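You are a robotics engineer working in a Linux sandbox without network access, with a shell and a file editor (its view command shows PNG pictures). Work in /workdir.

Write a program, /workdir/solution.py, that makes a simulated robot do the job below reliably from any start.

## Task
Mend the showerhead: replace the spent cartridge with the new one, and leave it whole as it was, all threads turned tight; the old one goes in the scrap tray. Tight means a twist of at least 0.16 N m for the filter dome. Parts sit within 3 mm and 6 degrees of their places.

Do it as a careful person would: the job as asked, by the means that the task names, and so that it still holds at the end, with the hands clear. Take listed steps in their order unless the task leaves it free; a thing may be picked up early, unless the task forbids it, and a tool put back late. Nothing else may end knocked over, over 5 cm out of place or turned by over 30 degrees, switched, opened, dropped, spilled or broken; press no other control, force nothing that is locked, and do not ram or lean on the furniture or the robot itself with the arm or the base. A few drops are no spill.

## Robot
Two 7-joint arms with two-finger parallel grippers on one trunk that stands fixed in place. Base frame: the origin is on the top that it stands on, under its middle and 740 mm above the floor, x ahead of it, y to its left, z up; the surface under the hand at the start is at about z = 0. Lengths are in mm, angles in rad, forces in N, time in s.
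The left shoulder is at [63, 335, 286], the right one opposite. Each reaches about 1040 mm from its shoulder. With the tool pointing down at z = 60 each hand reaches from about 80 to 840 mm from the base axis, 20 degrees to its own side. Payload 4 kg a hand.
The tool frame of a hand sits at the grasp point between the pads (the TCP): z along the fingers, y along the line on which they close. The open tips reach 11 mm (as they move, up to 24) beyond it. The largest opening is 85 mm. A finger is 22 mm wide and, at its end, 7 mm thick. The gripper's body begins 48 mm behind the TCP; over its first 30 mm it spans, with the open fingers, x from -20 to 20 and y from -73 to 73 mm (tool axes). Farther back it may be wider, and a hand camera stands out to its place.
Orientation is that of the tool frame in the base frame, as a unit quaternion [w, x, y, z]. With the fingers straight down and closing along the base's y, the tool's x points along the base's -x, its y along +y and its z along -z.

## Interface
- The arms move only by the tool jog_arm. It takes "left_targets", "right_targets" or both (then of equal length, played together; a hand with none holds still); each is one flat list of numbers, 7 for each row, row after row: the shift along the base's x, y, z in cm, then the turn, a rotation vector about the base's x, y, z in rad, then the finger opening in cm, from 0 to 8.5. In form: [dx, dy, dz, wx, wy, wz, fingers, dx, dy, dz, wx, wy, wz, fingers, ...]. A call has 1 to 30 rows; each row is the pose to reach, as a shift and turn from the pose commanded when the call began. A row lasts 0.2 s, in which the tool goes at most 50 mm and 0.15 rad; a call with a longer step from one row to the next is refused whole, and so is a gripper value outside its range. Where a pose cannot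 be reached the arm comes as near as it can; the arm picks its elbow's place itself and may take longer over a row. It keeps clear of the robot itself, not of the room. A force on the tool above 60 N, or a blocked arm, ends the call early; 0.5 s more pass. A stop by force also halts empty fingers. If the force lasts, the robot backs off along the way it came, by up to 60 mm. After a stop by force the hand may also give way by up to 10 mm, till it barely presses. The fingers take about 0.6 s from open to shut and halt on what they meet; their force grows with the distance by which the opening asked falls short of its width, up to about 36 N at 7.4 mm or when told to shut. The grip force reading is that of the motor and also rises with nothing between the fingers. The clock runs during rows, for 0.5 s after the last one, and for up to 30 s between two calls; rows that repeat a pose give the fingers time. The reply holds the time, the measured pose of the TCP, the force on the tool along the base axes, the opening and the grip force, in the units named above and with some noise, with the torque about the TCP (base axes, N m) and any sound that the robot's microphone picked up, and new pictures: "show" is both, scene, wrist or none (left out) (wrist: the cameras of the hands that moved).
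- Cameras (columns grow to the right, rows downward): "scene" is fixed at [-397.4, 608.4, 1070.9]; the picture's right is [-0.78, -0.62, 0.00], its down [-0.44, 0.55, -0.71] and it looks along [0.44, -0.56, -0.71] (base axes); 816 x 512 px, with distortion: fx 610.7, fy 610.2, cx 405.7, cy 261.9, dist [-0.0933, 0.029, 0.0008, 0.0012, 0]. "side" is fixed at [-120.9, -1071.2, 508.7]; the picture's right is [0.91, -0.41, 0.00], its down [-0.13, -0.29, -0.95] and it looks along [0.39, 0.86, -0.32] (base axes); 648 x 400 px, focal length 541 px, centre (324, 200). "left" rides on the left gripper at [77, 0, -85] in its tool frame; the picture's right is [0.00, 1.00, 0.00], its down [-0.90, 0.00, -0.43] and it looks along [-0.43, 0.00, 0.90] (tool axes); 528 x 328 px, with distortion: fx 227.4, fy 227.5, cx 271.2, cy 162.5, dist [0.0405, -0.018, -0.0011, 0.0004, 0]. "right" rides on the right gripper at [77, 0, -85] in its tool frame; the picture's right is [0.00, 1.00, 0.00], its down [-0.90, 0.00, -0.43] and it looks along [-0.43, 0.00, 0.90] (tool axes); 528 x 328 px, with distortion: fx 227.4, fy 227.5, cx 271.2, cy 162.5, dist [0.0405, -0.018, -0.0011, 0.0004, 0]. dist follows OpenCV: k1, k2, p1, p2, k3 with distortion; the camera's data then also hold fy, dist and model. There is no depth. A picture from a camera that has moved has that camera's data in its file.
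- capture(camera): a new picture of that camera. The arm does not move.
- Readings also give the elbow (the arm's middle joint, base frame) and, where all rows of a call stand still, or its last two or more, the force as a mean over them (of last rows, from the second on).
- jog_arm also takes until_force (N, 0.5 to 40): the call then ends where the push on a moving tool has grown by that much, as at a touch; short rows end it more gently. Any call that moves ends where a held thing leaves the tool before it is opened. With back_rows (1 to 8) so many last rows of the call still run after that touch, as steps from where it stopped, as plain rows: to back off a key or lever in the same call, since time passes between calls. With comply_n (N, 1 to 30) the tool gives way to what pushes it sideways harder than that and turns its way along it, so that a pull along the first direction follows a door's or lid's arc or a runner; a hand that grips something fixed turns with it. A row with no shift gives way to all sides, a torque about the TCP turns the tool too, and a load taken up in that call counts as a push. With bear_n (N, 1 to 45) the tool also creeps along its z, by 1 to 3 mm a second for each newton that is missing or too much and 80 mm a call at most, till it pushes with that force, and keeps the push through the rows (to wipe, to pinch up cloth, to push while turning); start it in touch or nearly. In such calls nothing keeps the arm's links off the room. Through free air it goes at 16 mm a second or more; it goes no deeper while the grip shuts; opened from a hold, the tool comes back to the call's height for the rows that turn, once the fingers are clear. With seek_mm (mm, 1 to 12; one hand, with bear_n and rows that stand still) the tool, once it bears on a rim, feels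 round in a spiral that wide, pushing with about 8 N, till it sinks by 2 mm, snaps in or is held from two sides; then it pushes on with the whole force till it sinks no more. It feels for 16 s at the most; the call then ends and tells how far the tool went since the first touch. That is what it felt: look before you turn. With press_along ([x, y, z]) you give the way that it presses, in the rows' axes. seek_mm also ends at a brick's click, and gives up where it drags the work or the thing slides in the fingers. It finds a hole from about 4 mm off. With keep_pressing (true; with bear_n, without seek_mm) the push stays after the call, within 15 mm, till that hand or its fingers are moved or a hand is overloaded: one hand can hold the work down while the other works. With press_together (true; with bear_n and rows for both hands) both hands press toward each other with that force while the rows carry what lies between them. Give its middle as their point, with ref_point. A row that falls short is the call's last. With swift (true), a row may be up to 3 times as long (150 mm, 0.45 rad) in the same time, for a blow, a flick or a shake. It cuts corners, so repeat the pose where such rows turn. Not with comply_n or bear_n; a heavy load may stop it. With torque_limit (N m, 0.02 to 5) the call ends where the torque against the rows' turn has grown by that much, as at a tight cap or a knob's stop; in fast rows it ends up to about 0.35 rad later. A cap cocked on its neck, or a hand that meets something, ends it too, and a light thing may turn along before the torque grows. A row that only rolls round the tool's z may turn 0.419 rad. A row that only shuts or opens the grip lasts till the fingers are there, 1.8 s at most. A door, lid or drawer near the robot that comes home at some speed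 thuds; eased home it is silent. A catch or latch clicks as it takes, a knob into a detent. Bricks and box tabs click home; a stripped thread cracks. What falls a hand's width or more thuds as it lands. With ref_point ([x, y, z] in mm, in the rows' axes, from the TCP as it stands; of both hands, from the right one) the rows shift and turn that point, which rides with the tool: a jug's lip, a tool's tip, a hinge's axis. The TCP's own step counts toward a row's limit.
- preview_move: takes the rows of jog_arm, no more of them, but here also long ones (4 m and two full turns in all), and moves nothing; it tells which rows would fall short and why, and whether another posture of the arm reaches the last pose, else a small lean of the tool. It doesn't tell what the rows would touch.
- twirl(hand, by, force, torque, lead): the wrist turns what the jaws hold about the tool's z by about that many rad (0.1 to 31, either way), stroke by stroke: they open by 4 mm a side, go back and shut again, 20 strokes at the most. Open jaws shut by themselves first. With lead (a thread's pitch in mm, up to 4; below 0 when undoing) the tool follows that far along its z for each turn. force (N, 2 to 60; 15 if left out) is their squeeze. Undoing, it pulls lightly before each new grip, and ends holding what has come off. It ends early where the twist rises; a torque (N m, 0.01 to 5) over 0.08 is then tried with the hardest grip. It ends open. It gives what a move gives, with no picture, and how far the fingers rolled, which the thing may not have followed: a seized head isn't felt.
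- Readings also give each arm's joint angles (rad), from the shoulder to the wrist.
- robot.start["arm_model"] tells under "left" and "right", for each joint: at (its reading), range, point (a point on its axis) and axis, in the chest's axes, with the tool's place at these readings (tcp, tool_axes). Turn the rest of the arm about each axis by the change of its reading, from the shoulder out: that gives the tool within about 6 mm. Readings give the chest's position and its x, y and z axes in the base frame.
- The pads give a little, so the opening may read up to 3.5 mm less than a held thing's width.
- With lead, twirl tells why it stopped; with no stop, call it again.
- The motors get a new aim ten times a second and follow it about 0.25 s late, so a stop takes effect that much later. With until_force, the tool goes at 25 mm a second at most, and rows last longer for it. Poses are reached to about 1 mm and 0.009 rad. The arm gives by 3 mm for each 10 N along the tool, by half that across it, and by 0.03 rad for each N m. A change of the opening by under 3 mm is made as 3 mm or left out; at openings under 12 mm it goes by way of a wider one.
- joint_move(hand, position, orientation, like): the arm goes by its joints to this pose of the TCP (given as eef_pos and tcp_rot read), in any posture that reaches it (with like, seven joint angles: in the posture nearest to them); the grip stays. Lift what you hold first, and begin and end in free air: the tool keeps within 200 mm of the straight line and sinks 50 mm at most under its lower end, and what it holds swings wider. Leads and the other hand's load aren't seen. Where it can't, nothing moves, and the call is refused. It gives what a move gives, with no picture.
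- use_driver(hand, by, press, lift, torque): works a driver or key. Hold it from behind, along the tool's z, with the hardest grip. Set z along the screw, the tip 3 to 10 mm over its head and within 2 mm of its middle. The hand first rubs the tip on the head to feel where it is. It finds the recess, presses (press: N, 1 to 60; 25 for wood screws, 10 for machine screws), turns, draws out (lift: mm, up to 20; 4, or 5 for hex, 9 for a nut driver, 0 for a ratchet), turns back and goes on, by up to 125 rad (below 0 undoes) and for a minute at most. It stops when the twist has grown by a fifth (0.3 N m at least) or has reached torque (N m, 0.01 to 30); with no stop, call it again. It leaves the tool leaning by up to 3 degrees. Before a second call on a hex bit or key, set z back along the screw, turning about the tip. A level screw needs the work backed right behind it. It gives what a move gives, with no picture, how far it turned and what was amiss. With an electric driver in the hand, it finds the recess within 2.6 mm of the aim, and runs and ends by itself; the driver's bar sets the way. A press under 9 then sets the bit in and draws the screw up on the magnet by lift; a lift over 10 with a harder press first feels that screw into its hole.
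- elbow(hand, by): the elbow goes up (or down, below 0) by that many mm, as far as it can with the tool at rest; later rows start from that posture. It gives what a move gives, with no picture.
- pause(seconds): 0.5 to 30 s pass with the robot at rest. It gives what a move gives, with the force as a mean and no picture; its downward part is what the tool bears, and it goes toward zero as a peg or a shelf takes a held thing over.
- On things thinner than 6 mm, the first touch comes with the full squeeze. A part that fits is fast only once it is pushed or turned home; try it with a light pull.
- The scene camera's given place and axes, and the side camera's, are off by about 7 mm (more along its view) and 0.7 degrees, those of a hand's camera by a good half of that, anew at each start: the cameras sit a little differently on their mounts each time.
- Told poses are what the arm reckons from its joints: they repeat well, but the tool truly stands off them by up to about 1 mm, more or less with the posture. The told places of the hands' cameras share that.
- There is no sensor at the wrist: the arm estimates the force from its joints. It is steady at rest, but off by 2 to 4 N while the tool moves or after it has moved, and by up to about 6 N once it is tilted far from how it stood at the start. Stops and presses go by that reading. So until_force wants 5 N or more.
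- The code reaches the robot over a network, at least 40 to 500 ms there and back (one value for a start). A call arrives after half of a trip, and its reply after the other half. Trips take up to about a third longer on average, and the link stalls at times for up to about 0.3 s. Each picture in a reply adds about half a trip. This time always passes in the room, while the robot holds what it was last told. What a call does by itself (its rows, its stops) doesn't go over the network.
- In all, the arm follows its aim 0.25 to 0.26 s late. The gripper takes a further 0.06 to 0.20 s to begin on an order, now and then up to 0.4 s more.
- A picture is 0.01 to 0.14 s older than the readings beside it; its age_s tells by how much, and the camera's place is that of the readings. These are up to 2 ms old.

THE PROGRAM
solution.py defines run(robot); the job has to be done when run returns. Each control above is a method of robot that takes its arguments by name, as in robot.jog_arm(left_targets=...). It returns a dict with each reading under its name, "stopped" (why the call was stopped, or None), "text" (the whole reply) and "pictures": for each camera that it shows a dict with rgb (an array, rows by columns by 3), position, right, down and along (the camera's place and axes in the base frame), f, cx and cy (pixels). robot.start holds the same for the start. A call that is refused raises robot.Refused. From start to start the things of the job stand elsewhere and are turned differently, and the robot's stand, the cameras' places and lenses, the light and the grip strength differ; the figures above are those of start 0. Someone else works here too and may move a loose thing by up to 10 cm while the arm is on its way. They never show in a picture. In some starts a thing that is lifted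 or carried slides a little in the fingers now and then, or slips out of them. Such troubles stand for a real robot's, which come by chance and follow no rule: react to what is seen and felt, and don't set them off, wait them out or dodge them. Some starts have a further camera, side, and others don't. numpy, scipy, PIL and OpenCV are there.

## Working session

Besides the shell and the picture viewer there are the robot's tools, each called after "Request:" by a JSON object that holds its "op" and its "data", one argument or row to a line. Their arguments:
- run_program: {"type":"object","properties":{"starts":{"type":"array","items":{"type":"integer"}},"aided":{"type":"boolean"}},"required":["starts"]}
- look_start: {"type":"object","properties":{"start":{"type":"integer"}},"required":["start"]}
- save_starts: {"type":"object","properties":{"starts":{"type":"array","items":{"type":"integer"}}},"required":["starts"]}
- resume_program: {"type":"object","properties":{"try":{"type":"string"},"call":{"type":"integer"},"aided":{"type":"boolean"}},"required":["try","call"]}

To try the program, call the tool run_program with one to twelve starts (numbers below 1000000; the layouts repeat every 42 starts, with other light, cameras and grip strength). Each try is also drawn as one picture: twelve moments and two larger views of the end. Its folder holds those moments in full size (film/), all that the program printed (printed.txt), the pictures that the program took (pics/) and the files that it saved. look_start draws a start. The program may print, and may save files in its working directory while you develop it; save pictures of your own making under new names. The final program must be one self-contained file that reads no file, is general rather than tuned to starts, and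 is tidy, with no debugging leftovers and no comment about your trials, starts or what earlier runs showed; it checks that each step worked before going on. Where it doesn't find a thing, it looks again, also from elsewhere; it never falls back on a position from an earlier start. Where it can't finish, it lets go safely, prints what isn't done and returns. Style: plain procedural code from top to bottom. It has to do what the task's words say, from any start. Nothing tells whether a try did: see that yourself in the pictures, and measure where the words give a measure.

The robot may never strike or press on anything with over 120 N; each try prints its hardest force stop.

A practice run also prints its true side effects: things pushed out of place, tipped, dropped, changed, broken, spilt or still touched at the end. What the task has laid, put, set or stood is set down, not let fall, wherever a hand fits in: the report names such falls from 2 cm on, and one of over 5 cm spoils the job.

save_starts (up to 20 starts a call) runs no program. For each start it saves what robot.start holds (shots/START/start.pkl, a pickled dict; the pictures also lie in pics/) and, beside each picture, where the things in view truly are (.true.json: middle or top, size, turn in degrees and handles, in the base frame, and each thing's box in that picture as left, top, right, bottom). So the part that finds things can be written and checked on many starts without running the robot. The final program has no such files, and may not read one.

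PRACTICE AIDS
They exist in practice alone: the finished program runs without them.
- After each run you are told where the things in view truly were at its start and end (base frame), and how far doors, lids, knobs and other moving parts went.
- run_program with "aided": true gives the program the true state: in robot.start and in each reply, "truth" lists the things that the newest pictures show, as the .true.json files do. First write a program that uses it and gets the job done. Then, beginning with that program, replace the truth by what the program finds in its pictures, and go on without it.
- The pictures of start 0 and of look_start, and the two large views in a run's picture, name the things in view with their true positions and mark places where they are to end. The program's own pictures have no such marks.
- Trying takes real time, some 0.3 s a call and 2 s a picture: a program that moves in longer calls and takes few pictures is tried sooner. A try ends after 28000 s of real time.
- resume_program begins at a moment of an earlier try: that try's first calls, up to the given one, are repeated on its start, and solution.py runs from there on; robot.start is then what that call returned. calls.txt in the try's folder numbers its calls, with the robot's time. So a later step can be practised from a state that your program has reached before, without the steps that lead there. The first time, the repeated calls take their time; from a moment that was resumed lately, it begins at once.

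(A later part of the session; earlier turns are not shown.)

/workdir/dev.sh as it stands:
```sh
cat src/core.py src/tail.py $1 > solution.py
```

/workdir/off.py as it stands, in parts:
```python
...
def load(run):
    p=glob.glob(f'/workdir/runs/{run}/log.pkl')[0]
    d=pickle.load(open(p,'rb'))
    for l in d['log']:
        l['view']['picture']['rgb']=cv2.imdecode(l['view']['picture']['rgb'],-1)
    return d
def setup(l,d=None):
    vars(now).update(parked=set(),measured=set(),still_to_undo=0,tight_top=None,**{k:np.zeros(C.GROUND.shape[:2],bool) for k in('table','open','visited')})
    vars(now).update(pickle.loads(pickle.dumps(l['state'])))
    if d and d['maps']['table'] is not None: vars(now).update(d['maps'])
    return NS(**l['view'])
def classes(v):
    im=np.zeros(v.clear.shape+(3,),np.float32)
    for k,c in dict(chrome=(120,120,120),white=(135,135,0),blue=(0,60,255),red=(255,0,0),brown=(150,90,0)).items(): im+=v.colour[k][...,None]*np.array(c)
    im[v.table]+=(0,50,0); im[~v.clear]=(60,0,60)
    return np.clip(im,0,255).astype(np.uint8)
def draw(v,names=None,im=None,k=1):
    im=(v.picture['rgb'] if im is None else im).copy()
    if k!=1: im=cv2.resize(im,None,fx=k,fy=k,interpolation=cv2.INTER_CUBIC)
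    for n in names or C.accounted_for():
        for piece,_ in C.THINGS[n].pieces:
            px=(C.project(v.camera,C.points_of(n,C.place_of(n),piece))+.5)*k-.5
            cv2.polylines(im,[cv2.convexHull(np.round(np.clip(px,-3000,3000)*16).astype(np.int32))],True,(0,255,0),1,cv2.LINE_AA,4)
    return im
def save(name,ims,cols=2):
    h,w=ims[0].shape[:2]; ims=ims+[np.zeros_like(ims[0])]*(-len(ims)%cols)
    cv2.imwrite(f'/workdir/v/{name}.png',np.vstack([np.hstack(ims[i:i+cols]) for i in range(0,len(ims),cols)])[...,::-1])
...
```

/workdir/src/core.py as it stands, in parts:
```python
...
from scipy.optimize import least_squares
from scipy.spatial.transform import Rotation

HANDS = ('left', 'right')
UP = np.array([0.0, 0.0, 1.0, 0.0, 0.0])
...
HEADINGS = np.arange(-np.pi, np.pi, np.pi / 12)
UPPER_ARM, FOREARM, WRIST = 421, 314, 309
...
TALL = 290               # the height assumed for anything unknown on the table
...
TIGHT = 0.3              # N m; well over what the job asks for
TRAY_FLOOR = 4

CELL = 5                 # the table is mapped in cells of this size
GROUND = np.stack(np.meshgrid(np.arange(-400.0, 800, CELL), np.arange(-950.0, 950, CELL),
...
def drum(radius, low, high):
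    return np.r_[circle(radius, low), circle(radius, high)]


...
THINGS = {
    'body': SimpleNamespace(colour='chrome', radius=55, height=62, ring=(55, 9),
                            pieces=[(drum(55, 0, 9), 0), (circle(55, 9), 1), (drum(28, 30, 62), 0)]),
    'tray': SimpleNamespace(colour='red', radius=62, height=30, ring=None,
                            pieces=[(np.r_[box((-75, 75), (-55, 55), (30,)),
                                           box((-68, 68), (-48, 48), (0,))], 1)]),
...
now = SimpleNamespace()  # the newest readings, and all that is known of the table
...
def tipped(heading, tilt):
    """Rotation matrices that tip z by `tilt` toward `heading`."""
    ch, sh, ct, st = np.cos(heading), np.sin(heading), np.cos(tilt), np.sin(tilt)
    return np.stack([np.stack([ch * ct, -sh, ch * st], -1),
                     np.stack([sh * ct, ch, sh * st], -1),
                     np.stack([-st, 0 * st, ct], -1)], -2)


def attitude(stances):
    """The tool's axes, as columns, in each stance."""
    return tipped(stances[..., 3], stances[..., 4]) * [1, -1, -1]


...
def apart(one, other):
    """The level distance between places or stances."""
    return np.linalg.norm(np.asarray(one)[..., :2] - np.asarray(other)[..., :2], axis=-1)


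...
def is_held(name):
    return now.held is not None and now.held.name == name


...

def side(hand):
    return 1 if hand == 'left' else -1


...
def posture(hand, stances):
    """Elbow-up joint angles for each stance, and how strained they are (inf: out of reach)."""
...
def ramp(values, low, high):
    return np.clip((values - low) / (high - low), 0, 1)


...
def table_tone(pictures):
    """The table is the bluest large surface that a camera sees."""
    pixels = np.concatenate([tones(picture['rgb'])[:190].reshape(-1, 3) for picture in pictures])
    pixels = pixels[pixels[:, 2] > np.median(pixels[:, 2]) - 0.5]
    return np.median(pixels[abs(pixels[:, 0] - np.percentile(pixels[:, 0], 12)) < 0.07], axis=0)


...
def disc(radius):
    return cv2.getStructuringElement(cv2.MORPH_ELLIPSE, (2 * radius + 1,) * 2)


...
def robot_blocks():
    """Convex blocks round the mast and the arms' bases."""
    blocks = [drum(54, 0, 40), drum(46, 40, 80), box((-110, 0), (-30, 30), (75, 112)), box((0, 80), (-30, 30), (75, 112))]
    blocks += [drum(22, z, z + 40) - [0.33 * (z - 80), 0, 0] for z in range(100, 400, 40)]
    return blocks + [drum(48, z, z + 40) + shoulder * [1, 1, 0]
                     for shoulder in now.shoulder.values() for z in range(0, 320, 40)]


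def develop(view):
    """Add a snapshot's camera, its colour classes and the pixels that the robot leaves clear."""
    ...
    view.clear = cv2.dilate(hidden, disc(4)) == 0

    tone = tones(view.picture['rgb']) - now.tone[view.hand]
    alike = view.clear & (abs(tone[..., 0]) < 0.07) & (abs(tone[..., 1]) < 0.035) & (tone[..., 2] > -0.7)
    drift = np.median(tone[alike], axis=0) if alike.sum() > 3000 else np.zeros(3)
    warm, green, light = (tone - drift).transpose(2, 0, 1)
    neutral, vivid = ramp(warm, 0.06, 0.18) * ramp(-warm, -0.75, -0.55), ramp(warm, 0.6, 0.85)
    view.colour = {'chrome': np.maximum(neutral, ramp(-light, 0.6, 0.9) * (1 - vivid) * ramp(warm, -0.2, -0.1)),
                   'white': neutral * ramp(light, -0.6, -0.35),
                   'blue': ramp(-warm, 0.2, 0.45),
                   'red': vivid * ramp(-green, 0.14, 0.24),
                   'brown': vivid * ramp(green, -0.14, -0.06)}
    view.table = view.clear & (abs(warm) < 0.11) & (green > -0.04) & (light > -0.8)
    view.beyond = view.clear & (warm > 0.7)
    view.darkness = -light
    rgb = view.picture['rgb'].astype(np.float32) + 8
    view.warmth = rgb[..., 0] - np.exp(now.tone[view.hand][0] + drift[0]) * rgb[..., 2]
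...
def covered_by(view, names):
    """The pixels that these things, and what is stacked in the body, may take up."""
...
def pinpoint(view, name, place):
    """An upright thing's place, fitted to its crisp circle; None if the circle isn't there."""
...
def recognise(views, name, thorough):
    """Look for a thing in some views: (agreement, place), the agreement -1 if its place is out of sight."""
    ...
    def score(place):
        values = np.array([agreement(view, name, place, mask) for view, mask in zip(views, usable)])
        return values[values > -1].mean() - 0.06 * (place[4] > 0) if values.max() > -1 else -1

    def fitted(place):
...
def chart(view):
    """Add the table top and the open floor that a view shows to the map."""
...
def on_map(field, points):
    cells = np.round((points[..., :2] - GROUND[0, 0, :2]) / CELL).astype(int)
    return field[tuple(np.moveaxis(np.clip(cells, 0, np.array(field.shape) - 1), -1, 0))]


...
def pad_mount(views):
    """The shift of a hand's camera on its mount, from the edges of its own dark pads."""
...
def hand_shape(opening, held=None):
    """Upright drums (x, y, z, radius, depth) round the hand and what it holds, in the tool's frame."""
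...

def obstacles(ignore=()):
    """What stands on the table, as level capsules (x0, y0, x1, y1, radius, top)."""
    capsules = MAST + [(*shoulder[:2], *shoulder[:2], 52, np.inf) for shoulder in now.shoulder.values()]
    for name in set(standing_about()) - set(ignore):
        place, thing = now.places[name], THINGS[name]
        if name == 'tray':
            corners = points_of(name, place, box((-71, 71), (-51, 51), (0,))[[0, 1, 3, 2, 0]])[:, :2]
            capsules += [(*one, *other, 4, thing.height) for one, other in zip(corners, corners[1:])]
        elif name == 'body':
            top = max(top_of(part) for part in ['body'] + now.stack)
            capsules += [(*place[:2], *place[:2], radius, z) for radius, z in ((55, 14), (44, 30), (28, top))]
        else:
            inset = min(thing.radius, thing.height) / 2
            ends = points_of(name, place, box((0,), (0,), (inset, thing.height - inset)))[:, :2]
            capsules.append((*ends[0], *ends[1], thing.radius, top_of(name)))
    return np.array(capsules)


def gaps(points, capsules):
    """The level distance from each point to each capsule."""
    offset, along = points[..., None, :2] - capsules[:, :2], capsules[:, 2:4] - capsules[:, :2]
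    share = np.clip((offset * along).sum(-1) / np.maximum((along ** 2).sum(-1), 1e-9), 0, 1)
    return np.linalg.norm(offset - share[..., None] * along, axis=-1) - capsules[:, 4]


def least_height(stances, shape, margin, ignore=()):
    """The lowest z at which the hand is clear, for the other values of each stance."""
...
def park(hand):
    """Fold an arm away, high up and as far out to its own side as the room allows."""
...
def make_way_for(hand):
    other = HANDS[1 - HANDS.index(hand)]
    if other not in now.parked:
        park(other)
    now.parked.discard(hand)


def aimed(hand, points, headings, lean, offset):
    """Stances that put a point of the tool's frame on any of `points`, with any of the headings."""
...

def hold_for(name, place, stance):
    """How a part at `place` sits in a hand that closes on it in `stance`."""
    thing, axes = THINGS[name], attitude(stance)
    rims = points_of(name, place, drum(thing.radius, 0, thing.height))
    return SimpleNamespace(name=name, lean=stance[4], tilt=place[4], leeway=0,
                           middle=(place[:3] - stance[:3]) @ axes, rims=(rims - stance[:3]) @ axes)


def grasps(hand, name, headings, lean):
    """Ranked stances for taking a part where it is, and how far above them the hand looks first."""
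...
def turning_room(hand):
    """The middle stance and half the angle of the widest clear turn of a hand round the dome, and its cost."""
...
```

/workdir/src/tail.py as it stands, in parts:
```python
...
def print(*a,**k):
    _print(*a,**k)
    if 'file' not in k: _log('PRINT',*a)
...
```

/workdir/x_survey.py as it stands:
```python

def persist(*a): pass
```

```bash
cd /workdir
python - <<'E'
s=open('src/core.py').read()
s=s.replace("TRAY_FLOOR = 4\n","TRAY_FLOOR = 4\nCOLLAR = 43              # the height at which the body can be gripped\n")
s=s.replace('''def side(hand):''','''def other_than(hand):
    return HANDS[1 - HANDS.index(hand)]


def side(hand):''')
s=s.replace("    other = HANDS[1 - HANDS.index(hand)]\n    if other not in now.parked:\n        park(other)\n","    if other_than(hand) not in now.parked:\n        park(other_than(hand))\n")
s=s.replace('''def obstacles(ignore=()):''','''def arm_balls(hand, stances, opening):
    """Balls (x, y, z, radius) round the hand and then the forearm, for each stance."""
    shape, joints = hand_shape(opening), posture(hand, stances)[0]
    centres = shape[:, :3] @ attitude(stances).transpose(0, 2, 1) + stances[:, None, :3]
    wrist = stances[:, :3] - WRIST * attitude(stances)[:, :, 2]
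    elbow = now.shoulder[hand] + UPPER_ARM * tipped(-side(hand) * joints[:, 0], joints[:, 1])[:, :, 2]
    forearm = wrist[:, None] + (elbow - wrist)[:, None] * np.linspace(0.2, 1, 5)[:, None]
    radii = np.tile(np.r_[shape[:, 3], [50] * 5], (len(stances), 1))
    return np.dstack([np.concatenate([centres, forearm], 1), radii])


def between_arms(balls, others):
    """The least gap between each of one arm's sets of balls and each of the other's."""
    flat, flat_others = balls.reshape(-1, 4), others.reshape(-1, 4)
    spans = cdist(flat[:, :3], flat_others[:, :3]) - flat[:, 3:] - flat_others[:, 3]
    return spans.reshape(*balls.shape[:2], *others.shape[:2]).min((1, 3))


def obstacles(ignore=()):''')
s=s.replace("from scipy.spatial.transform import Rotation","from scipy.spatial.distance import cdist\nfrom scipy.spatial.transform import Rotation")
s=s.replace('''def hold_for(name, place, stance):''','''def backed_off(stances, distance):
    return stances - distance * np.concatenate([attitude(stances)[..., 2], 0 * stances[..., 3:]], -1)


def braces(hand, pulls, rise):
    """Stances in which a hand, leaning far back, grips the body's collar, and their costs beside each
    of the other hand's stances `pulls`."""
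    collar = np.r_[now.places['body'][:2], COLLAR]
    stances = np.concatenate([aimed(hand, [collar], HEADINGS, lean, np.array([0, 0, 8])) for lean in (-1.25, -1.1, -0.9)])
    pulling = [arm_balls(other_than(hand), pulls + up * UP, 41) for up in (0, rise)]
    costs = np.zeros((len(stances), len(pulls)))
    for back in (0, 35, 70):
        way = backed_off(stances, back)
        balls = arm_balls(hand, way, 76)
        low = balls[..., 2] - balls[..., 3] < TALL
        room = np.where(low, on_map(now.to_unknown, balls), on_map(now.to_wall, balls)) - balls[..., 3]
        own = posture(hand, way)[1] + np.where(room.min(1) < 4, np.inf, 0)
        for margin, penalty in ((4, np.inf), (15, 2)):
            own += np.where(least_height(way, hand_shape(76), margin, ['body']) + 3 > way[:, 2], penalty, 0)
        gap = np.min([between_arms(balls, others) for others in pulling], axis=0)
        costs = np.maximum(costs, own[:, None] + np.where(gap < 5, np.inf, 3 * ramp(-gap, -30, -5)))
    return stances, costs


def hold_for(name, place, stance):''')
open('src/core.py','w').write(s)
E
cat > t7.py <<'E'
from off import *
import time
runs=['021_start52']+[f'022_start{i}' for i in list(range(42,52))+[54]]+[f'023_start{i}' for i in [53]+list(range(55,66))]
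def prep(run):
    d=load(run); L=d['log']; setup(L[0]); now.places={}; now.lost=set(); now.tone={}; now.mount={}; views=[]
    for i,h in enumerate(C.HANDS):
        own=[NS(**l['view']) for l in L[3*i:3*i+3]]
        now.tone[h]=C.table_tone([v.picture for v in own]); now.mount[h]=C.pad_mount(own); views+=[C.develop(v) for v in own]
    truth={}
    for l in L[:6]: truth.update(l['truth'])
    info=[]
    for name in ('tray','body','new'):
        value,place=C.recognise(views,name,True); now.places[name]=place
        info.append(f"{name} {value:.2f} e{C.apart(place,truth[name]['centre']):.0f} t{place[4]:.0f}" if name in truth and place is not None else f'{name} {value:.2f} ?')
    for v in views: C.chart(v)
    return info
if __name__=='__main__':
    S={}
    for run in runs:
        print(run,*prep(run),sep=' | '); S[run]=dict(vars(now))
    pickle.dump(S,open('states.pkl','wb'))
E
python t7.py
cat > t8.py <<'E'
from off import *
S=pickle.load(open('states.pkl','rb'))
C.stance_of=lambda h: np.r_[now.shoulder[h][:2]+[290,0],360,0,0]
def best():
    out=[]
    for hand in C.HANDS:
        for lean in (0,-.3,.3,-.55,.55,-.8,.8):
            takes,rise=C.grasps(hand,'spent',C.HEADINGS,lean)
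            if not takes: continue
            st,c=C.braces(C.other_than(hand),np.array([t[1] for t in takes]),58)
            c=c+[t[0] for t in takes]; i,j=np.unravel_index(c.argmin(),c.shape)
            out.append((c[i,j],hand,takes[j][1][3:],st[i][3:],np.isfinite(c).sum()))
    return min(out,key=lambda o:o[0],default=(np.inf,)),sum(o[4] for o in out)
rng=np.random.default_rng(0)
for run,s in S.items():
    vars(now).update(s); now.stack=['spent']; b=now.places['body'].copy(); r=best(); ok=[]
    while len(ok)<12:
        a=rng.uniform(0,6.3); p=b+np.r_[np.cos(a),np.sin(a),0,0,0]*rng.uniform(30,100); now.places['body']=p
        if C.gaps(p,C.obstacles(['body'])).min()>58 and C.on_map(now.to_unknown,p)>50:
            ok.append((np.isfinite(best()[0][0]),np.isfinite(min(C.turning_room(h)[2] for h in C.HANDS))))
    now.places['body']=b
    print(run[4:],b[:2].round(),*[np.round(x,2) if not isinstance(x,str) else x for x in r[0][:4]],r[1],'moved ok',np.sum(ok,0))
E
python t8.py
```

```text
021_start52 | tray 0.78 e1 t0 | body 0.75 e2 t0 | new 0.63 e4 t0
022_start42 | tray 0.92 ? | body 0.87 e2 t0 | new 0.71 e1 t0
022_start43 | tray 0.86 e1 t0 | body 0.85 e1 t0 | new 0.71 e3 t0
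022_start44 | tray 0.85 e4 t0 | body 0.81 e2 t0 | new 0.45 e28 t2
022_start45 | tray 0.89 e4 t0 | body 0.92 e4 t0 | new 0.86 e2 t0
022_start46 | tray 0.89 e1 t0 | body 0.79 e2 t0 | new 0.73 e1 t0
022_start47 | tray 0.82 e2 t0 | body 0.79 e2 t0 | new 0.62 e431 t2
022_start48 | tray 0.89 e3 t0 | body 0.82 e1 t0 | new 0.67 e1 t0
022_start49 | tray 0.86 e0 t0 | body 0.68 e2 t0 | new 0.62 e2 t0
022_start50 | tray 0.85 e2 t0 | body 0.79 e2 t0 | new 0.73 e3 t0
022_start51 | tray 0.93 e1 t0 | body 0.85 e2 t0 | new 0.68 e1 t0
022_start54 | tray 0.85 e1 t0 | body 0.79 e8 t0 | new 0.65 e3 t0
023_start53 | tray 0.86 e2 t0 | body 0.84 e1 t0 | new 0.71 e3 t0
023_start55 | tray 0.88 e2 t0 | body 0.78 e2 t0 | new 0.70 e2 t0
023_start56 | tray 0.88 e2 t0 | body 0.80 e2 t0 | new 0.55 e0 t0
023_start57 | tray 0.90 e2 t0 | body 0.79 e1 t0 | new 0.66 e3 t0
023_start58 | tray 0.95 e2 t0 | body 0.84 e1 t0 | new 0.75 e2 t0
023_start59 | tray 0.90 e1 t0 | body 0.86 e2 t0 | new 0.73 e2 t0
023_start60 | tray 0.71 e1 t0 | body 0.76 e1 t0 | new 0.48 e1 t0
023_start61 | tray 0.93 e1 t0 | body 0.73 e2 t0 | new 0.74 e3 t0
023_start62 | tray 0.91 e1 t0 | body 0.87 e1 t0 | new 0.73 e1 t0
023_start63 | tray 0.91 e1 t0 | body 0.78 e2 t0 | new 0.78 e3 t0
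023_start64 | tray 0.89 e2 t0 | body 0.80 e2 t0 | new 0.68 e2 t0
023_start65 | tray 0.88 e1 t0 | body 0.74 e5 t0 | new 0.64 e6 t0
start52 [204.  -0.] 13.69 left [1.05 0.3 ] [ 1.83 -1.1 ] 20 moved ok [ 1 12]
start42 [ 248. -138.] 7.85 right [1.05 0.3 ] [ 0.26 -1.1 ] 37 moved ok [ 9 11]
start43 [ 234. -346.] 9.29 right [-1.57  0.8 ] [-2.36 -0.9 ] 53 moved ok [12  8]
start44 [177.  32.] 11.33 right [-0.79  0.3 ] [-1.83 -1.25] 42 moved ok [ 9 12]
start45 [ 117. -132.] 9.74 right [1.83 0.3 ] [-3.4 -1.1] 21 moved ok [11 12]
start46 [189. -28.] inf left [-0.79  0.  ] [ 3.14 -1.25] 0 moved ok [1 9]
start47 [147. -48.] inf left [-0.79  0.  ] [ 3.14 -1.25] 0 moved ok [ 6 10]
start48 [ 246. -113.] 7.73 right [0.79 0.55] [ 0.26 -0.9 ] 4 moved ok [10 12]
start49 [328. 245.] 8.37 left [0.52 0.55] [ 0.26 -0.9 ] 36 moved ok [10  9]
start50 [181. -28.] inf left [-0.79  0.  ] [ 3.14 -1.25] 0 moved ok [ 1 12]
start51 [ 183. -237.] 11.98 right [2.09 0.55] [-2.62 -1.25] 5 moved ok [12 12]
start54 [   0. -179.] 8.11 right [0.79 0.55] [ 0.26 -0.9 ] 10 moved ok [ 5 11]
start53 [132.  93.] 12.1 left [-3.14  0.55] [ 3.4 -0.9] 2 moved ok [ 9 12]
start55 [223. 300.] inf left [-0.79  0.3 ] [ 3.14 -1.25] 0 moved ok [8 9]
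start56 [295. 303.] 8.74 left [0.26 0.55] [ 0.52 -0.9 ] 9 moved ok [10 12]
start57 [232.  41.] inf left [-0.52  0.  ] [ 3.14 -1.25] 0 moved ok [ 4 12]
start58 [222.  -8.] inf left [-0.79  0.  ] [ 3.14 -1.25] 0 moved ok [ 5 12]
start59 [ 101. -148.] 7.76 right [0.26 0.55] [ 0.  -0.9] 6 moved ok [11 12]
start60 [145. -49.] inf left [-0.79  0.  ] [ 3.14 -1.25] 0 moved ok [ 4 12]
start61 [194. 331.] 10.19 left [1.31 0.8 ] [ 2.09 -0.9 ] 21 moved ok [12  8]
start62 [224. -43.] 11.94 right [2.09 0.  ] [-1.83 -1.25] 22 moved ok [ 1 10]
start63 [ 221. -244.] 9.02 right [-0.26  0.55] [-0.52 -0.9 ] 10 moved ok [ 9 12]
start64 [203. -57.] inf left [-0.79  0.  ] [ 3.14 -1.25] 0 moved ok [ 4 12]
start65 [ 26. 174.] 7.88 left [-0.79  0.55] [-0.26 -0.9 ] 39 moved ok [10 12]
```

```bash
cd /workdir && cat > t9.py <<'E'
from off import *
S=pickle.load(open('states.pkl','rb'))
C.stance_of=lambda h: np.r_[now.shoulder[h][:2]+[290,0],360,0,0]
for run in ('022_start46','022_start47','022_start50','023_start57','023_start55','023_start64'):
    vars(now).update(S[run]); now.stack=['spent']; print(run,now.places['body'][:2])
    for hand in C.HANDS:
        for lean in (-1.25,-.9):
            st=C.aimed(hand,[np.r_[now.places['body'][:2],43]],C.HEADINGS,lean,np.array([0,0,8])); o=''
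            for s in st:
                w=np.array([C.backed_off(s,b) for b in (0,35,70)]); j,strain=C.posture(hand,w)
                span=np.linalg.norm(w[:,:3]-309*C.attitude(w)[:,:,2]-now.shoulder[hand],axis=1)
                clear=(C.least_height(w,C.hand_shape(76),4,['body'])+3<=w[:,2])
                o+=('s' if span.min()<238 else 'S' if span.max()>730 else 'v' if abs(j[:,4]).max()>2 else 'b' if (j[:,5].max()>2 or j[:,5].min()<.12) else 'p' if np.isinf(strain).any() else '.')+('#' if not clear[0] else '+' if not clear.all() else '.')+' '
            print(' ',hand[0],lean,o)
E
python t9.py
```

```text
022_start46 [189.25 -28.  ]
  l -1.25 p# p# p# p# p# .# s# s# s# s# p# p# p# p# p# p# b# b# S# S# S# S# b# b# 
  l -0.9 p# p# p# p# p. s. s. s+ s+ s# p# p# p# p# p# p+ p# p# p. b# b# p# p# p# 
  r -1.25 p# p# b# b# b# b# b# b# p# p# p# p# p# p# p# s# s# s# s# .# p# p# p# p# 
  r -0.9 p# p# p# p# p. p. p. p+ p+ p# p# p# p# p# s# s+ s# s# s. s# p# p# p# p# 
022_start47 [147.  -48.5]
  l -1.25 p# p# p# p# p# s+ s# s# s# p# p# p# p# p# p# b# b# S# S# S. S# S# b# p# 
  l -0.9 p# p# p# p# p# s# s# s# s# s# p# p# p# p# p# p# p# p# b# b. b# p# p# p# 
  r -1.25 p# p# p# b# b# b+ b# b# p# p# p# p# p# p# p# s# s# s# s# s. p# p# p# p# 
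  r -0.9 p# p# p# p# p# p# p# p# p# p# p# p# p# p# s# s# s# s# s# s. s# p# p# p# 
022_start50 [180.75 -27.5 ]
  l -1.25 p# p# p# p# p# .# s# s# s# s# p# p# p# p# p# p# b# b# S# S# S# S# b# b# 
  l -0.9 p# p# p# p. p. s. s. s+ s# s# p# p# p# p# p# p+ p# p# p. b# p# p# p# p# 
  r -1.25 p# p# b# b# b# b# b# b# p# p# p# p# p# p# p# s# s# s# s# .# p# p# p# p# 
  r -0.9 p# p# p# p. p. p. p. p+ p# p# p# p# p# p# s# s+ s# s# s. s# p# p# p# p# 
023_start57 [231.5   40.75]
  l -1.25 p# p# p# p# p# p# s# s# s# s# s+ p+ p# p# p# p# p+ b+ b. b. b# b# b# b# 
  l -0.9 p# p# p# p# p. p. s. s+ s# s+ s. p. p# p# p+ p. p+ p. p. p. p# p# p# p# 
  r -1.25 p# b# S# S# S# S# S# S# b# p# p+ p+ p# p# .# s# s+ s+ s. p. p# p# p# p# 
  r -0.9 p# p# p# b# b. b. b. p+ p# p+ p. p. p# p# s+ s. s+ s. s. p. p# p# p# p# 
023_start55 [223.  299.5]
  l -1.25 p# p# p# p# p. p. p. p+ p+ s# s# s# s# s# p# p# p# p# p. p# p# p# p# p# 
  l -0.9 p# p# p# p# p. p. p. s. s+ s# s# s# s# s# s+ s. p+ p. p. p# p# p# p# p# 
  r -1.25 S# S# S# S# S. S. S. S+ S+ S# S# S# .# .# p# v# v# v# v. v# p# .# .# S# 
  r -0.9 S# S# S# S# S. S. S. S. S+ S# S# .# .# .# .+ v. v+ v. v. v# .# .# .# .# 
023_start64 [202.75 -57.  ]
  l -1.25 p# p# p# p# p# .# s# s# s# s# p# p# p# p+ p+ p# b# S# S# S# S. S# S# b# 
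  l -0.9 p# p# p# p# p# v. s. s. s+ s# p# p# p# p+ p+ p# p# p# b. b. b. b# p# p# 
  r -1.25 p# p# b# b# b# b# b# p# p# p# p# p# p# p+ s+ s# s# s# s# p# p. p# p# p# 
  r -0.9 p# p# p# p# p# p. p. p. p+ p# p# p# p# s+ s+ s# s# s# s. s. p. p# p# p# 
```

```bash
cd /workdir && sed -i 's/for lean in (-1.25, -1.1, -0.9)\])/for lean in (-1.2, -0.9, 0.8, 0.95)])/' src/core.py && python t8.py; python -c "
import pickle;s=pickle.load(open('/workdir/shots/0/start.pkl','rb'));print(s['arm_model']['left']['range'])"
```

```text
start52 [204.  -0.] 5.36 left [-2.09  0.55] [1.05 0.8 ] 28 moved ok [12 12]
start42 [ 248. -138.] 6.08 right [1.05 0.3 ] [-2.88  0.95] 81 moved ok [12 11]
start43 [ 234. -346.] 5.19 left [-1.31 -0.55] [-1.31  0.8 ] 317 moved ok [12  8]
start44 [177.  32.] 4.81 right [2.09 0.3 ] [-0.79  0.8 ] 572 moved ok [12 12]
start45 [ 117. -132.] 4.96 left [-2.62  0.3 ] [0.79 0.8 ] 320 moved ok [12 12]
start46 [189. -28.] 5.24 left [-2.36  0.3 ] [1.05 0.8 ] 57 moved ok [12  9]
start47 [147. -48.] inf left [-0.79  0.  ] [ 3.14 -1.2 ] 0 moved ok [11 10]
start48 [ 246. -113.] 5.02 right [0.26 0.3 ] [-2.88  0.8 ] 256 moved ok [12 12]
start49 [328. 245.] 5.16 right [ 0.79 -0.3 ] [0.52 0.95] 274 moved ok [12  9]
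start50 [181. -28.] 4.97 left [-2.36  0.3 ] [1.05 0.8 ] 16 moved ok [12 12]
start51 [ 183. -237.] 5.58 left [-0.52 -0.3 ] [0.  0.8] 181 moved ok [12 12]
start54 [   0. -179.] 6.85 right [0.52 0.55] [-2.88  0.8 ] 46 moved ok [12 11]
start53 [132.  93.] 4.78 right [2.09 0.3 ] [-0.79  0.8 ] 316 moved ok [12 12]
start55 [223. 300.] 5.23 right [ 1.31 -0.3 ] [1.05 0.95] 171 moved ok [12  9]
start56 [295. 303.] 5.18 right [ 1.05 -0.3 ] [0.79 0.95] 261 moved ok [12 12]
start57 [232.  41.] 4.67 right [0.79 0.3 ] [-2.09  0.8 ] 131 moved ok [12 12]
start58 [222.  -8.] 4.77 right [1.05 0.3 ] [-2.36  0.8 ] 81 moved ok [12 12]
start59 [ 101. -148.] 5.89 right [0.26 0.3 ] [-3.14  0.8 ] 63 moved ok [11 12]
start60 [145. -49.] 6.25 left [-2.09  0.3 ] [1.05 0.95] 31 moved ok [12 12]
start61 [194. 331.] 6.11 right [ 2.09 -0.3 ] [1.31 0.95] 246 moved ok [12  8]
start62 [224. -43.] 5.86 right [1.31 0.3 ] [-2.62  0.95] 57 moved ok [11 10]
start63 [ 221. -244.] 5.23 left [-1.05 -0.3 ] [-0.79  0.95] 339 moved ok [12 12]
start64 [203. -57.] 4.8 right [0.52 0.3 ] [-2.62  0.8 ] 67 moved ok [12 12]
start65 [ 26. 174.] 4.97 right [2.36 0.3 ] [-0.79  0.8 ] 99 moved ok [12 12]
[[-3.05433, 3.05433], [-2.19911, 2.19911], [-3.05433, 3.05433], [0.03491, 2.53073], [-3.05433, 3.05433], [-2.04204, 2.04204], [-3.05433, 3.05433]]
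```

```bash
cd /workdir
cat > t6.py <<'E'
from t7 import *
ims=[]
for run in ('022_start47','022_start44'):
    print(prep(run),now.places['new']); L=load(run)['log']
    for l in L[:6]:
        v=C.develop(NS(**l['view'])); ims.append(draw(v,['new'],(v.picture['rgb']*.6+classes(v)*.4).astype(np.uint8)))
save('c',ims,3)
E
python t6.py
```

```text
['tray 0.82 e2 t0', 'body 0.79 e2 t0', 'new 0.62 e431 t2'] [ -57.   -593.     20.5     1.11    1.57]
['tray 0.85 e4 t0', 'body 0.81 e2 t0', 'new 0.45 e28 t2'] [-13.75 196.25  20.5   -1.2    1.57]
```

View /workdir/v/c.png

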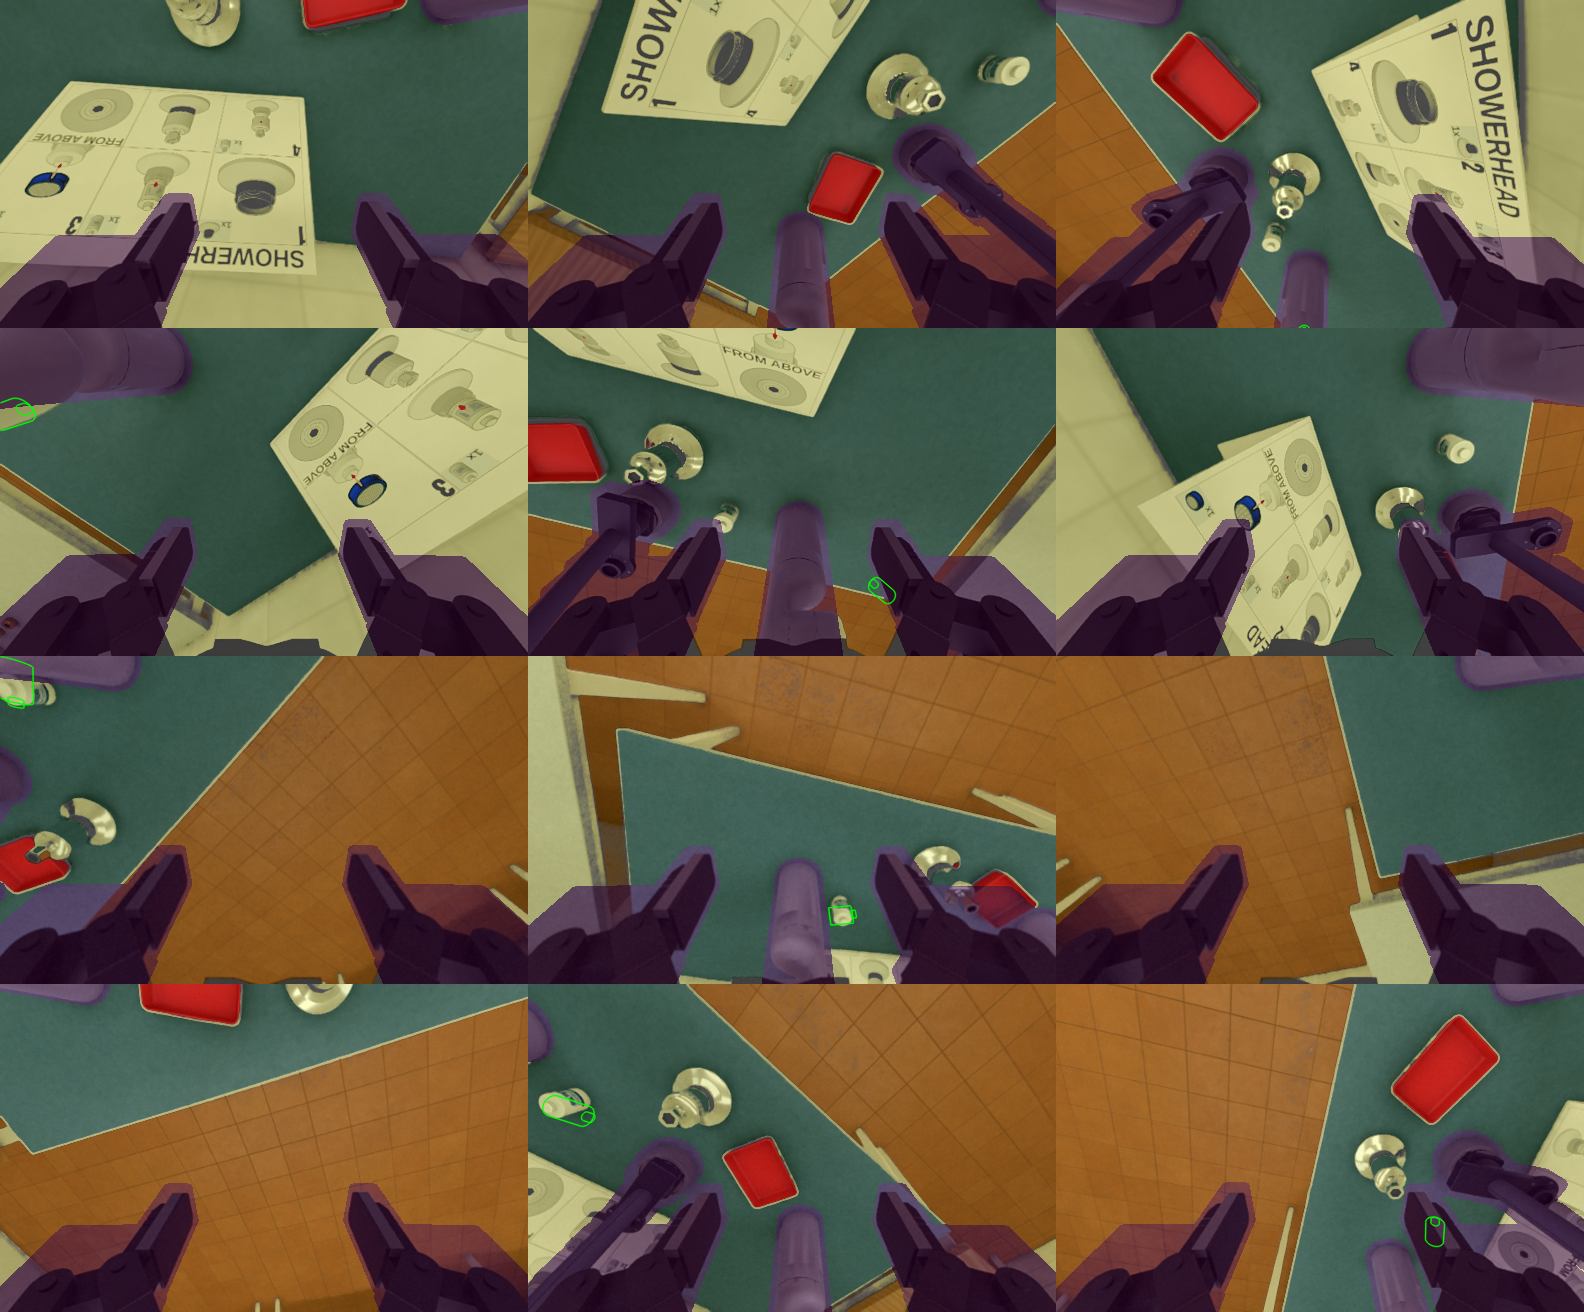

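```bash
cd /workdir && python - <<'E'
s=open('src/core.py').read()
s=s.replace('''        return values[values > -1].mean() - 0.06 * (place[4] > 0) if values.max() > -1 else -1
''','''        values = values[values > -1]
        return values.mean() + 0.04 * (len(values) - 1) - 0.08 * (place[4] > 0) if len(values) else -1
''')
s=s.replace("'white': neutral * ramp(light, -0.6, -0.35),","'white': cv2.morphologyEx(neutral * ramp(light, -0.7, -0.45), cv2.MORPH_CLOSE, disc(3)),")
s=s.replace('''    return blocks + [drum(48, z, z + 40) + shoulder * [1, 1, 0]
                     for shoulder in now.shoulder.values() for z in range(0, 320, 40)]''','''    return blocks + [drum(48 if z < 200 else 85, z, z + 40) + shoulder * [1, 1, 0]
                     for shoulder in now.shoulder.values() for z in range(0, 360, 40)]''')
open('src/core.py','w').write(s)
E
cat > bench.py <<'E'
# true / false recognition scores over logged views:  python bench.py 'runs glob'
from off import *
from multiprocessing import Pool
import os
def tplace(n,t): return np.r_[t['centre'],np.radians(t['yaw']) if n=='tray' else 0,0]
def one(run):
    d=load(run); out=[]; last=None
    for i,l in enumerate(d['log']):
        if 'wanted' not in l: continue
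        v=setup(l,d); T=l['truth']
        if last is not None and np.allclose(last,v.tool[0],atol=4): continue
        last=v.tool[0]
        for n,t in T.items():
            if n in now.places and n not in now.stack and not C.is_held(n) and t['tilt']<3: now.places[n]=tplace(n,t); now.lost.discard(n)
        C.develop(v)
        for n in list(now.places):
            if n in now.stack or C.is_held(n) or (n in T and T[n]['tilt']>3): continue
            true=now.places[n].copy(); lost=set(now.lost)
            a,p=C.recognise([v],n,False) if n in T and n not in lost else (-1,None)
            e=C.apart(p,true) if p is not None else 0
            ex=C.pinpoint(v,n,p) if p is not None and p[4]==0 and C.THINGS[n].ring and np.linalg.norm(p[:3]-v.camera.position)<330 else None
            # false candidates: hide the true thing as if it were something else
            cl=v.clear; v.clear=cl&~cv2.dilate(C.covered_by(v,[n]+(now.stack if n=='body' else [])).astype(np.uint8),C.disc(4)).astype(bool); now.lost.add(n)
            b,q=C.recognise([v],n,True); v.clear=cl; now.lost=lost
            out.append((run,i,n,l['wanted']==n,a,e,p[4] if p is not None else 0,-1 if ex is None else C.apart(ex,true),b,q))
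    return out
if __name__=='__main__':
    runs=[os.path.basename(p) for g in sys.argv[1:] for p in sorted(glob.glob('runs/'+g))]
    R=sum(Pool(os.cpu_count()).map(one,runs),[])
    for n in C.THINGS:
        r=[x for x in R if x[2]==n]; w=[x for x in r if x[3] and x[4]>-1]; s=[x for x in r if x[4]>-1]
        print(n,len(r),'wanted',len(w),'true pct',np.percentile([x[4] for x in w] or [0],[0,5,50]),'any',np.percentile([x[4] for x in s] or [0],[0,5,50]),'false',np.percentile([x[8] for x in r] or [0],[90,99,100]),'pin err',np.percentile([x[7] for x in w] or [0],[5,50,95,100]))
        f=lambda x:f"{x[0][:3]}_{x[0][9:]}#{x[1]}"
        print('   low:',*[f'{f(x)} {x[4]:.2f}' for x in sorted(w,key=lambda x:x[4])[:3]],'| off:',*[f'{f(x)} {x[4]:.2f} e{x[5]:.0f} t{x[6]:.0f}' for x in sorted([x for x in s if x[4]>.5],key=lambda x:-x[5])[:4]])
        print('   false:',*[f'{f(x)} {x[8]:.2f} {x[9][:2].round()}' for x in sorted(r,key=lambda x:-x[8])[:5] if x[9] is not None])
E
nproc; time python bench.py '022_start4*' 022_start50 022_start51 022_start54
```

```text
2
body 407 wanted 165 true pct [0.78 0.91 0.98] any [0.76 0.89 0.98] false [0.48 0.76 0.84] pin err [0.27 1.17 3.38 4.74]
   low: 022_47#31 0.78 022_46#11 0.83 022_50#33 0.87 | off: 022_47#26 0.96 e6 t0 022_49#36 0.95 e6 t0 022_50#36 0.87 e5 t0 022_50#41 0.90 e5 t0
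   false: 022_51#24 0.84 [-100. -148.] 022_51#41 0.82 [ -99. -146.] 022_51#50 0.77 [ -94. -148.] 022_51#38 0.77 [ -94. -150.] 022_51#53 0.76 [ -93. -150.]
tray 430 wanted 8 true pct [0.4  0.43 0.85] any [0.4  0.94 1.03] false [0.   0.   0.36] pin err [-1. -1. -1. -1.]
   low: 022_51#64 0.40 022_54#30 0.48 022_54#31 0.60 | off: 022_48#46 1.03 e11 t0 022_51#45 1.07 e11 t0 022_49#6 1.04 e10 t0 022_51#54 1.07 e10 t0
   false: 022_54#32 0.36 [ 226. -203.] 022_54#33 0.25 [ 236. -220.]
new 394 wanted 21 true pct [0.87 0.97 0.99] any [0.52 0.78 0.98] false [0.56 0.71 0.81] pin err [0.11 0.67 1.07 1.31]
   low: 022_44#8 0.87 022_42#27 0.97 022_42#50 0.98 | off: 022_54#33 0.52 e123 t2 022_45#6 0.99 e6 t0 022_51#27 0.69 e6 t0 022_54#28 0.93 e5 t0
   false: 022_50#17 0.81 [346.  24.] 022_51#16 0.79 [ -82. -122.] 022_54#11 0.75 [290.   5.] 022_51#15 0.74 [ -64. -174.] 022_51#24 0.71 [ -68. -140.]
spent 102 wanted 4 true pct [0.93 0.94 0.96] any [0.72 0.73 0.88] false [0.65 0.86 0.89] pin err [0.36 0.76 1.06 1.1 ]
   low: 022_45#25 0.93 022_49#25 0.95 022_47#25 0.97 | off: 022_49#36 0.83 e7 t0 022_47#31 0.94 e6 t0 022_49#41 0.81 e6 t0 022_49#35 0.79 e6 t0
   false: 022_42#30 0.89 [ -68. -218.] 022_42#78 0.86 [ -66. -218.] 022_42#58 0.80 [ -63. -218.] 022_42#62 0.79 [ -60. -209.] 022_42#34 0.76 [ -60. -210.]
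cap 306 wanted 13 true pct [0.81 0.85 0.91] any [0.15 0.58 0.84] false [0.   0.   0.56] pin err [0.24 0.47 1.17 1.37]
   low: 022_46#20 0.81 022_48#20 0.87 022_43#19 0.88 | off: 022_50#45 0.77 e8 t0 022_50#40 0.83 e8 t0 022_50#51 0.81 e8 t0 022_50#55 0.78 e8 t0
   false: 022_54#28 0.56 [ 492. -312.] 022_51#68 0.22 [-286. -156.]
dome 357 wanted 13 true pct [0.97 1.   1.05] any [0.86 0.96 1.02] false [0.82 0.99 1.  ] pin err [0.25 0.72 1.5  1.87]
   low: 022_47#15 0.97 022_48#15 1.02 022_49#36 1.02 | off: 022_48#49 1.02 e14 t0 022_48#55 1.00 e14 t0 022_48#61 1.01 e14 t0 022_48#64 1.01 e14 t0
   false: 022_51#32 1.00 [-214.  -22.] 022_51#38 1.00 [-215.  -22.] 022_51#47 1.00 [-215.  -19.] 022_51#35 1.00 [-210.  -24.] 022_51#15 0.99 [ -19. -167.]
real	1m14.772s
user	2m12.706s
sys	0m4.628s
```

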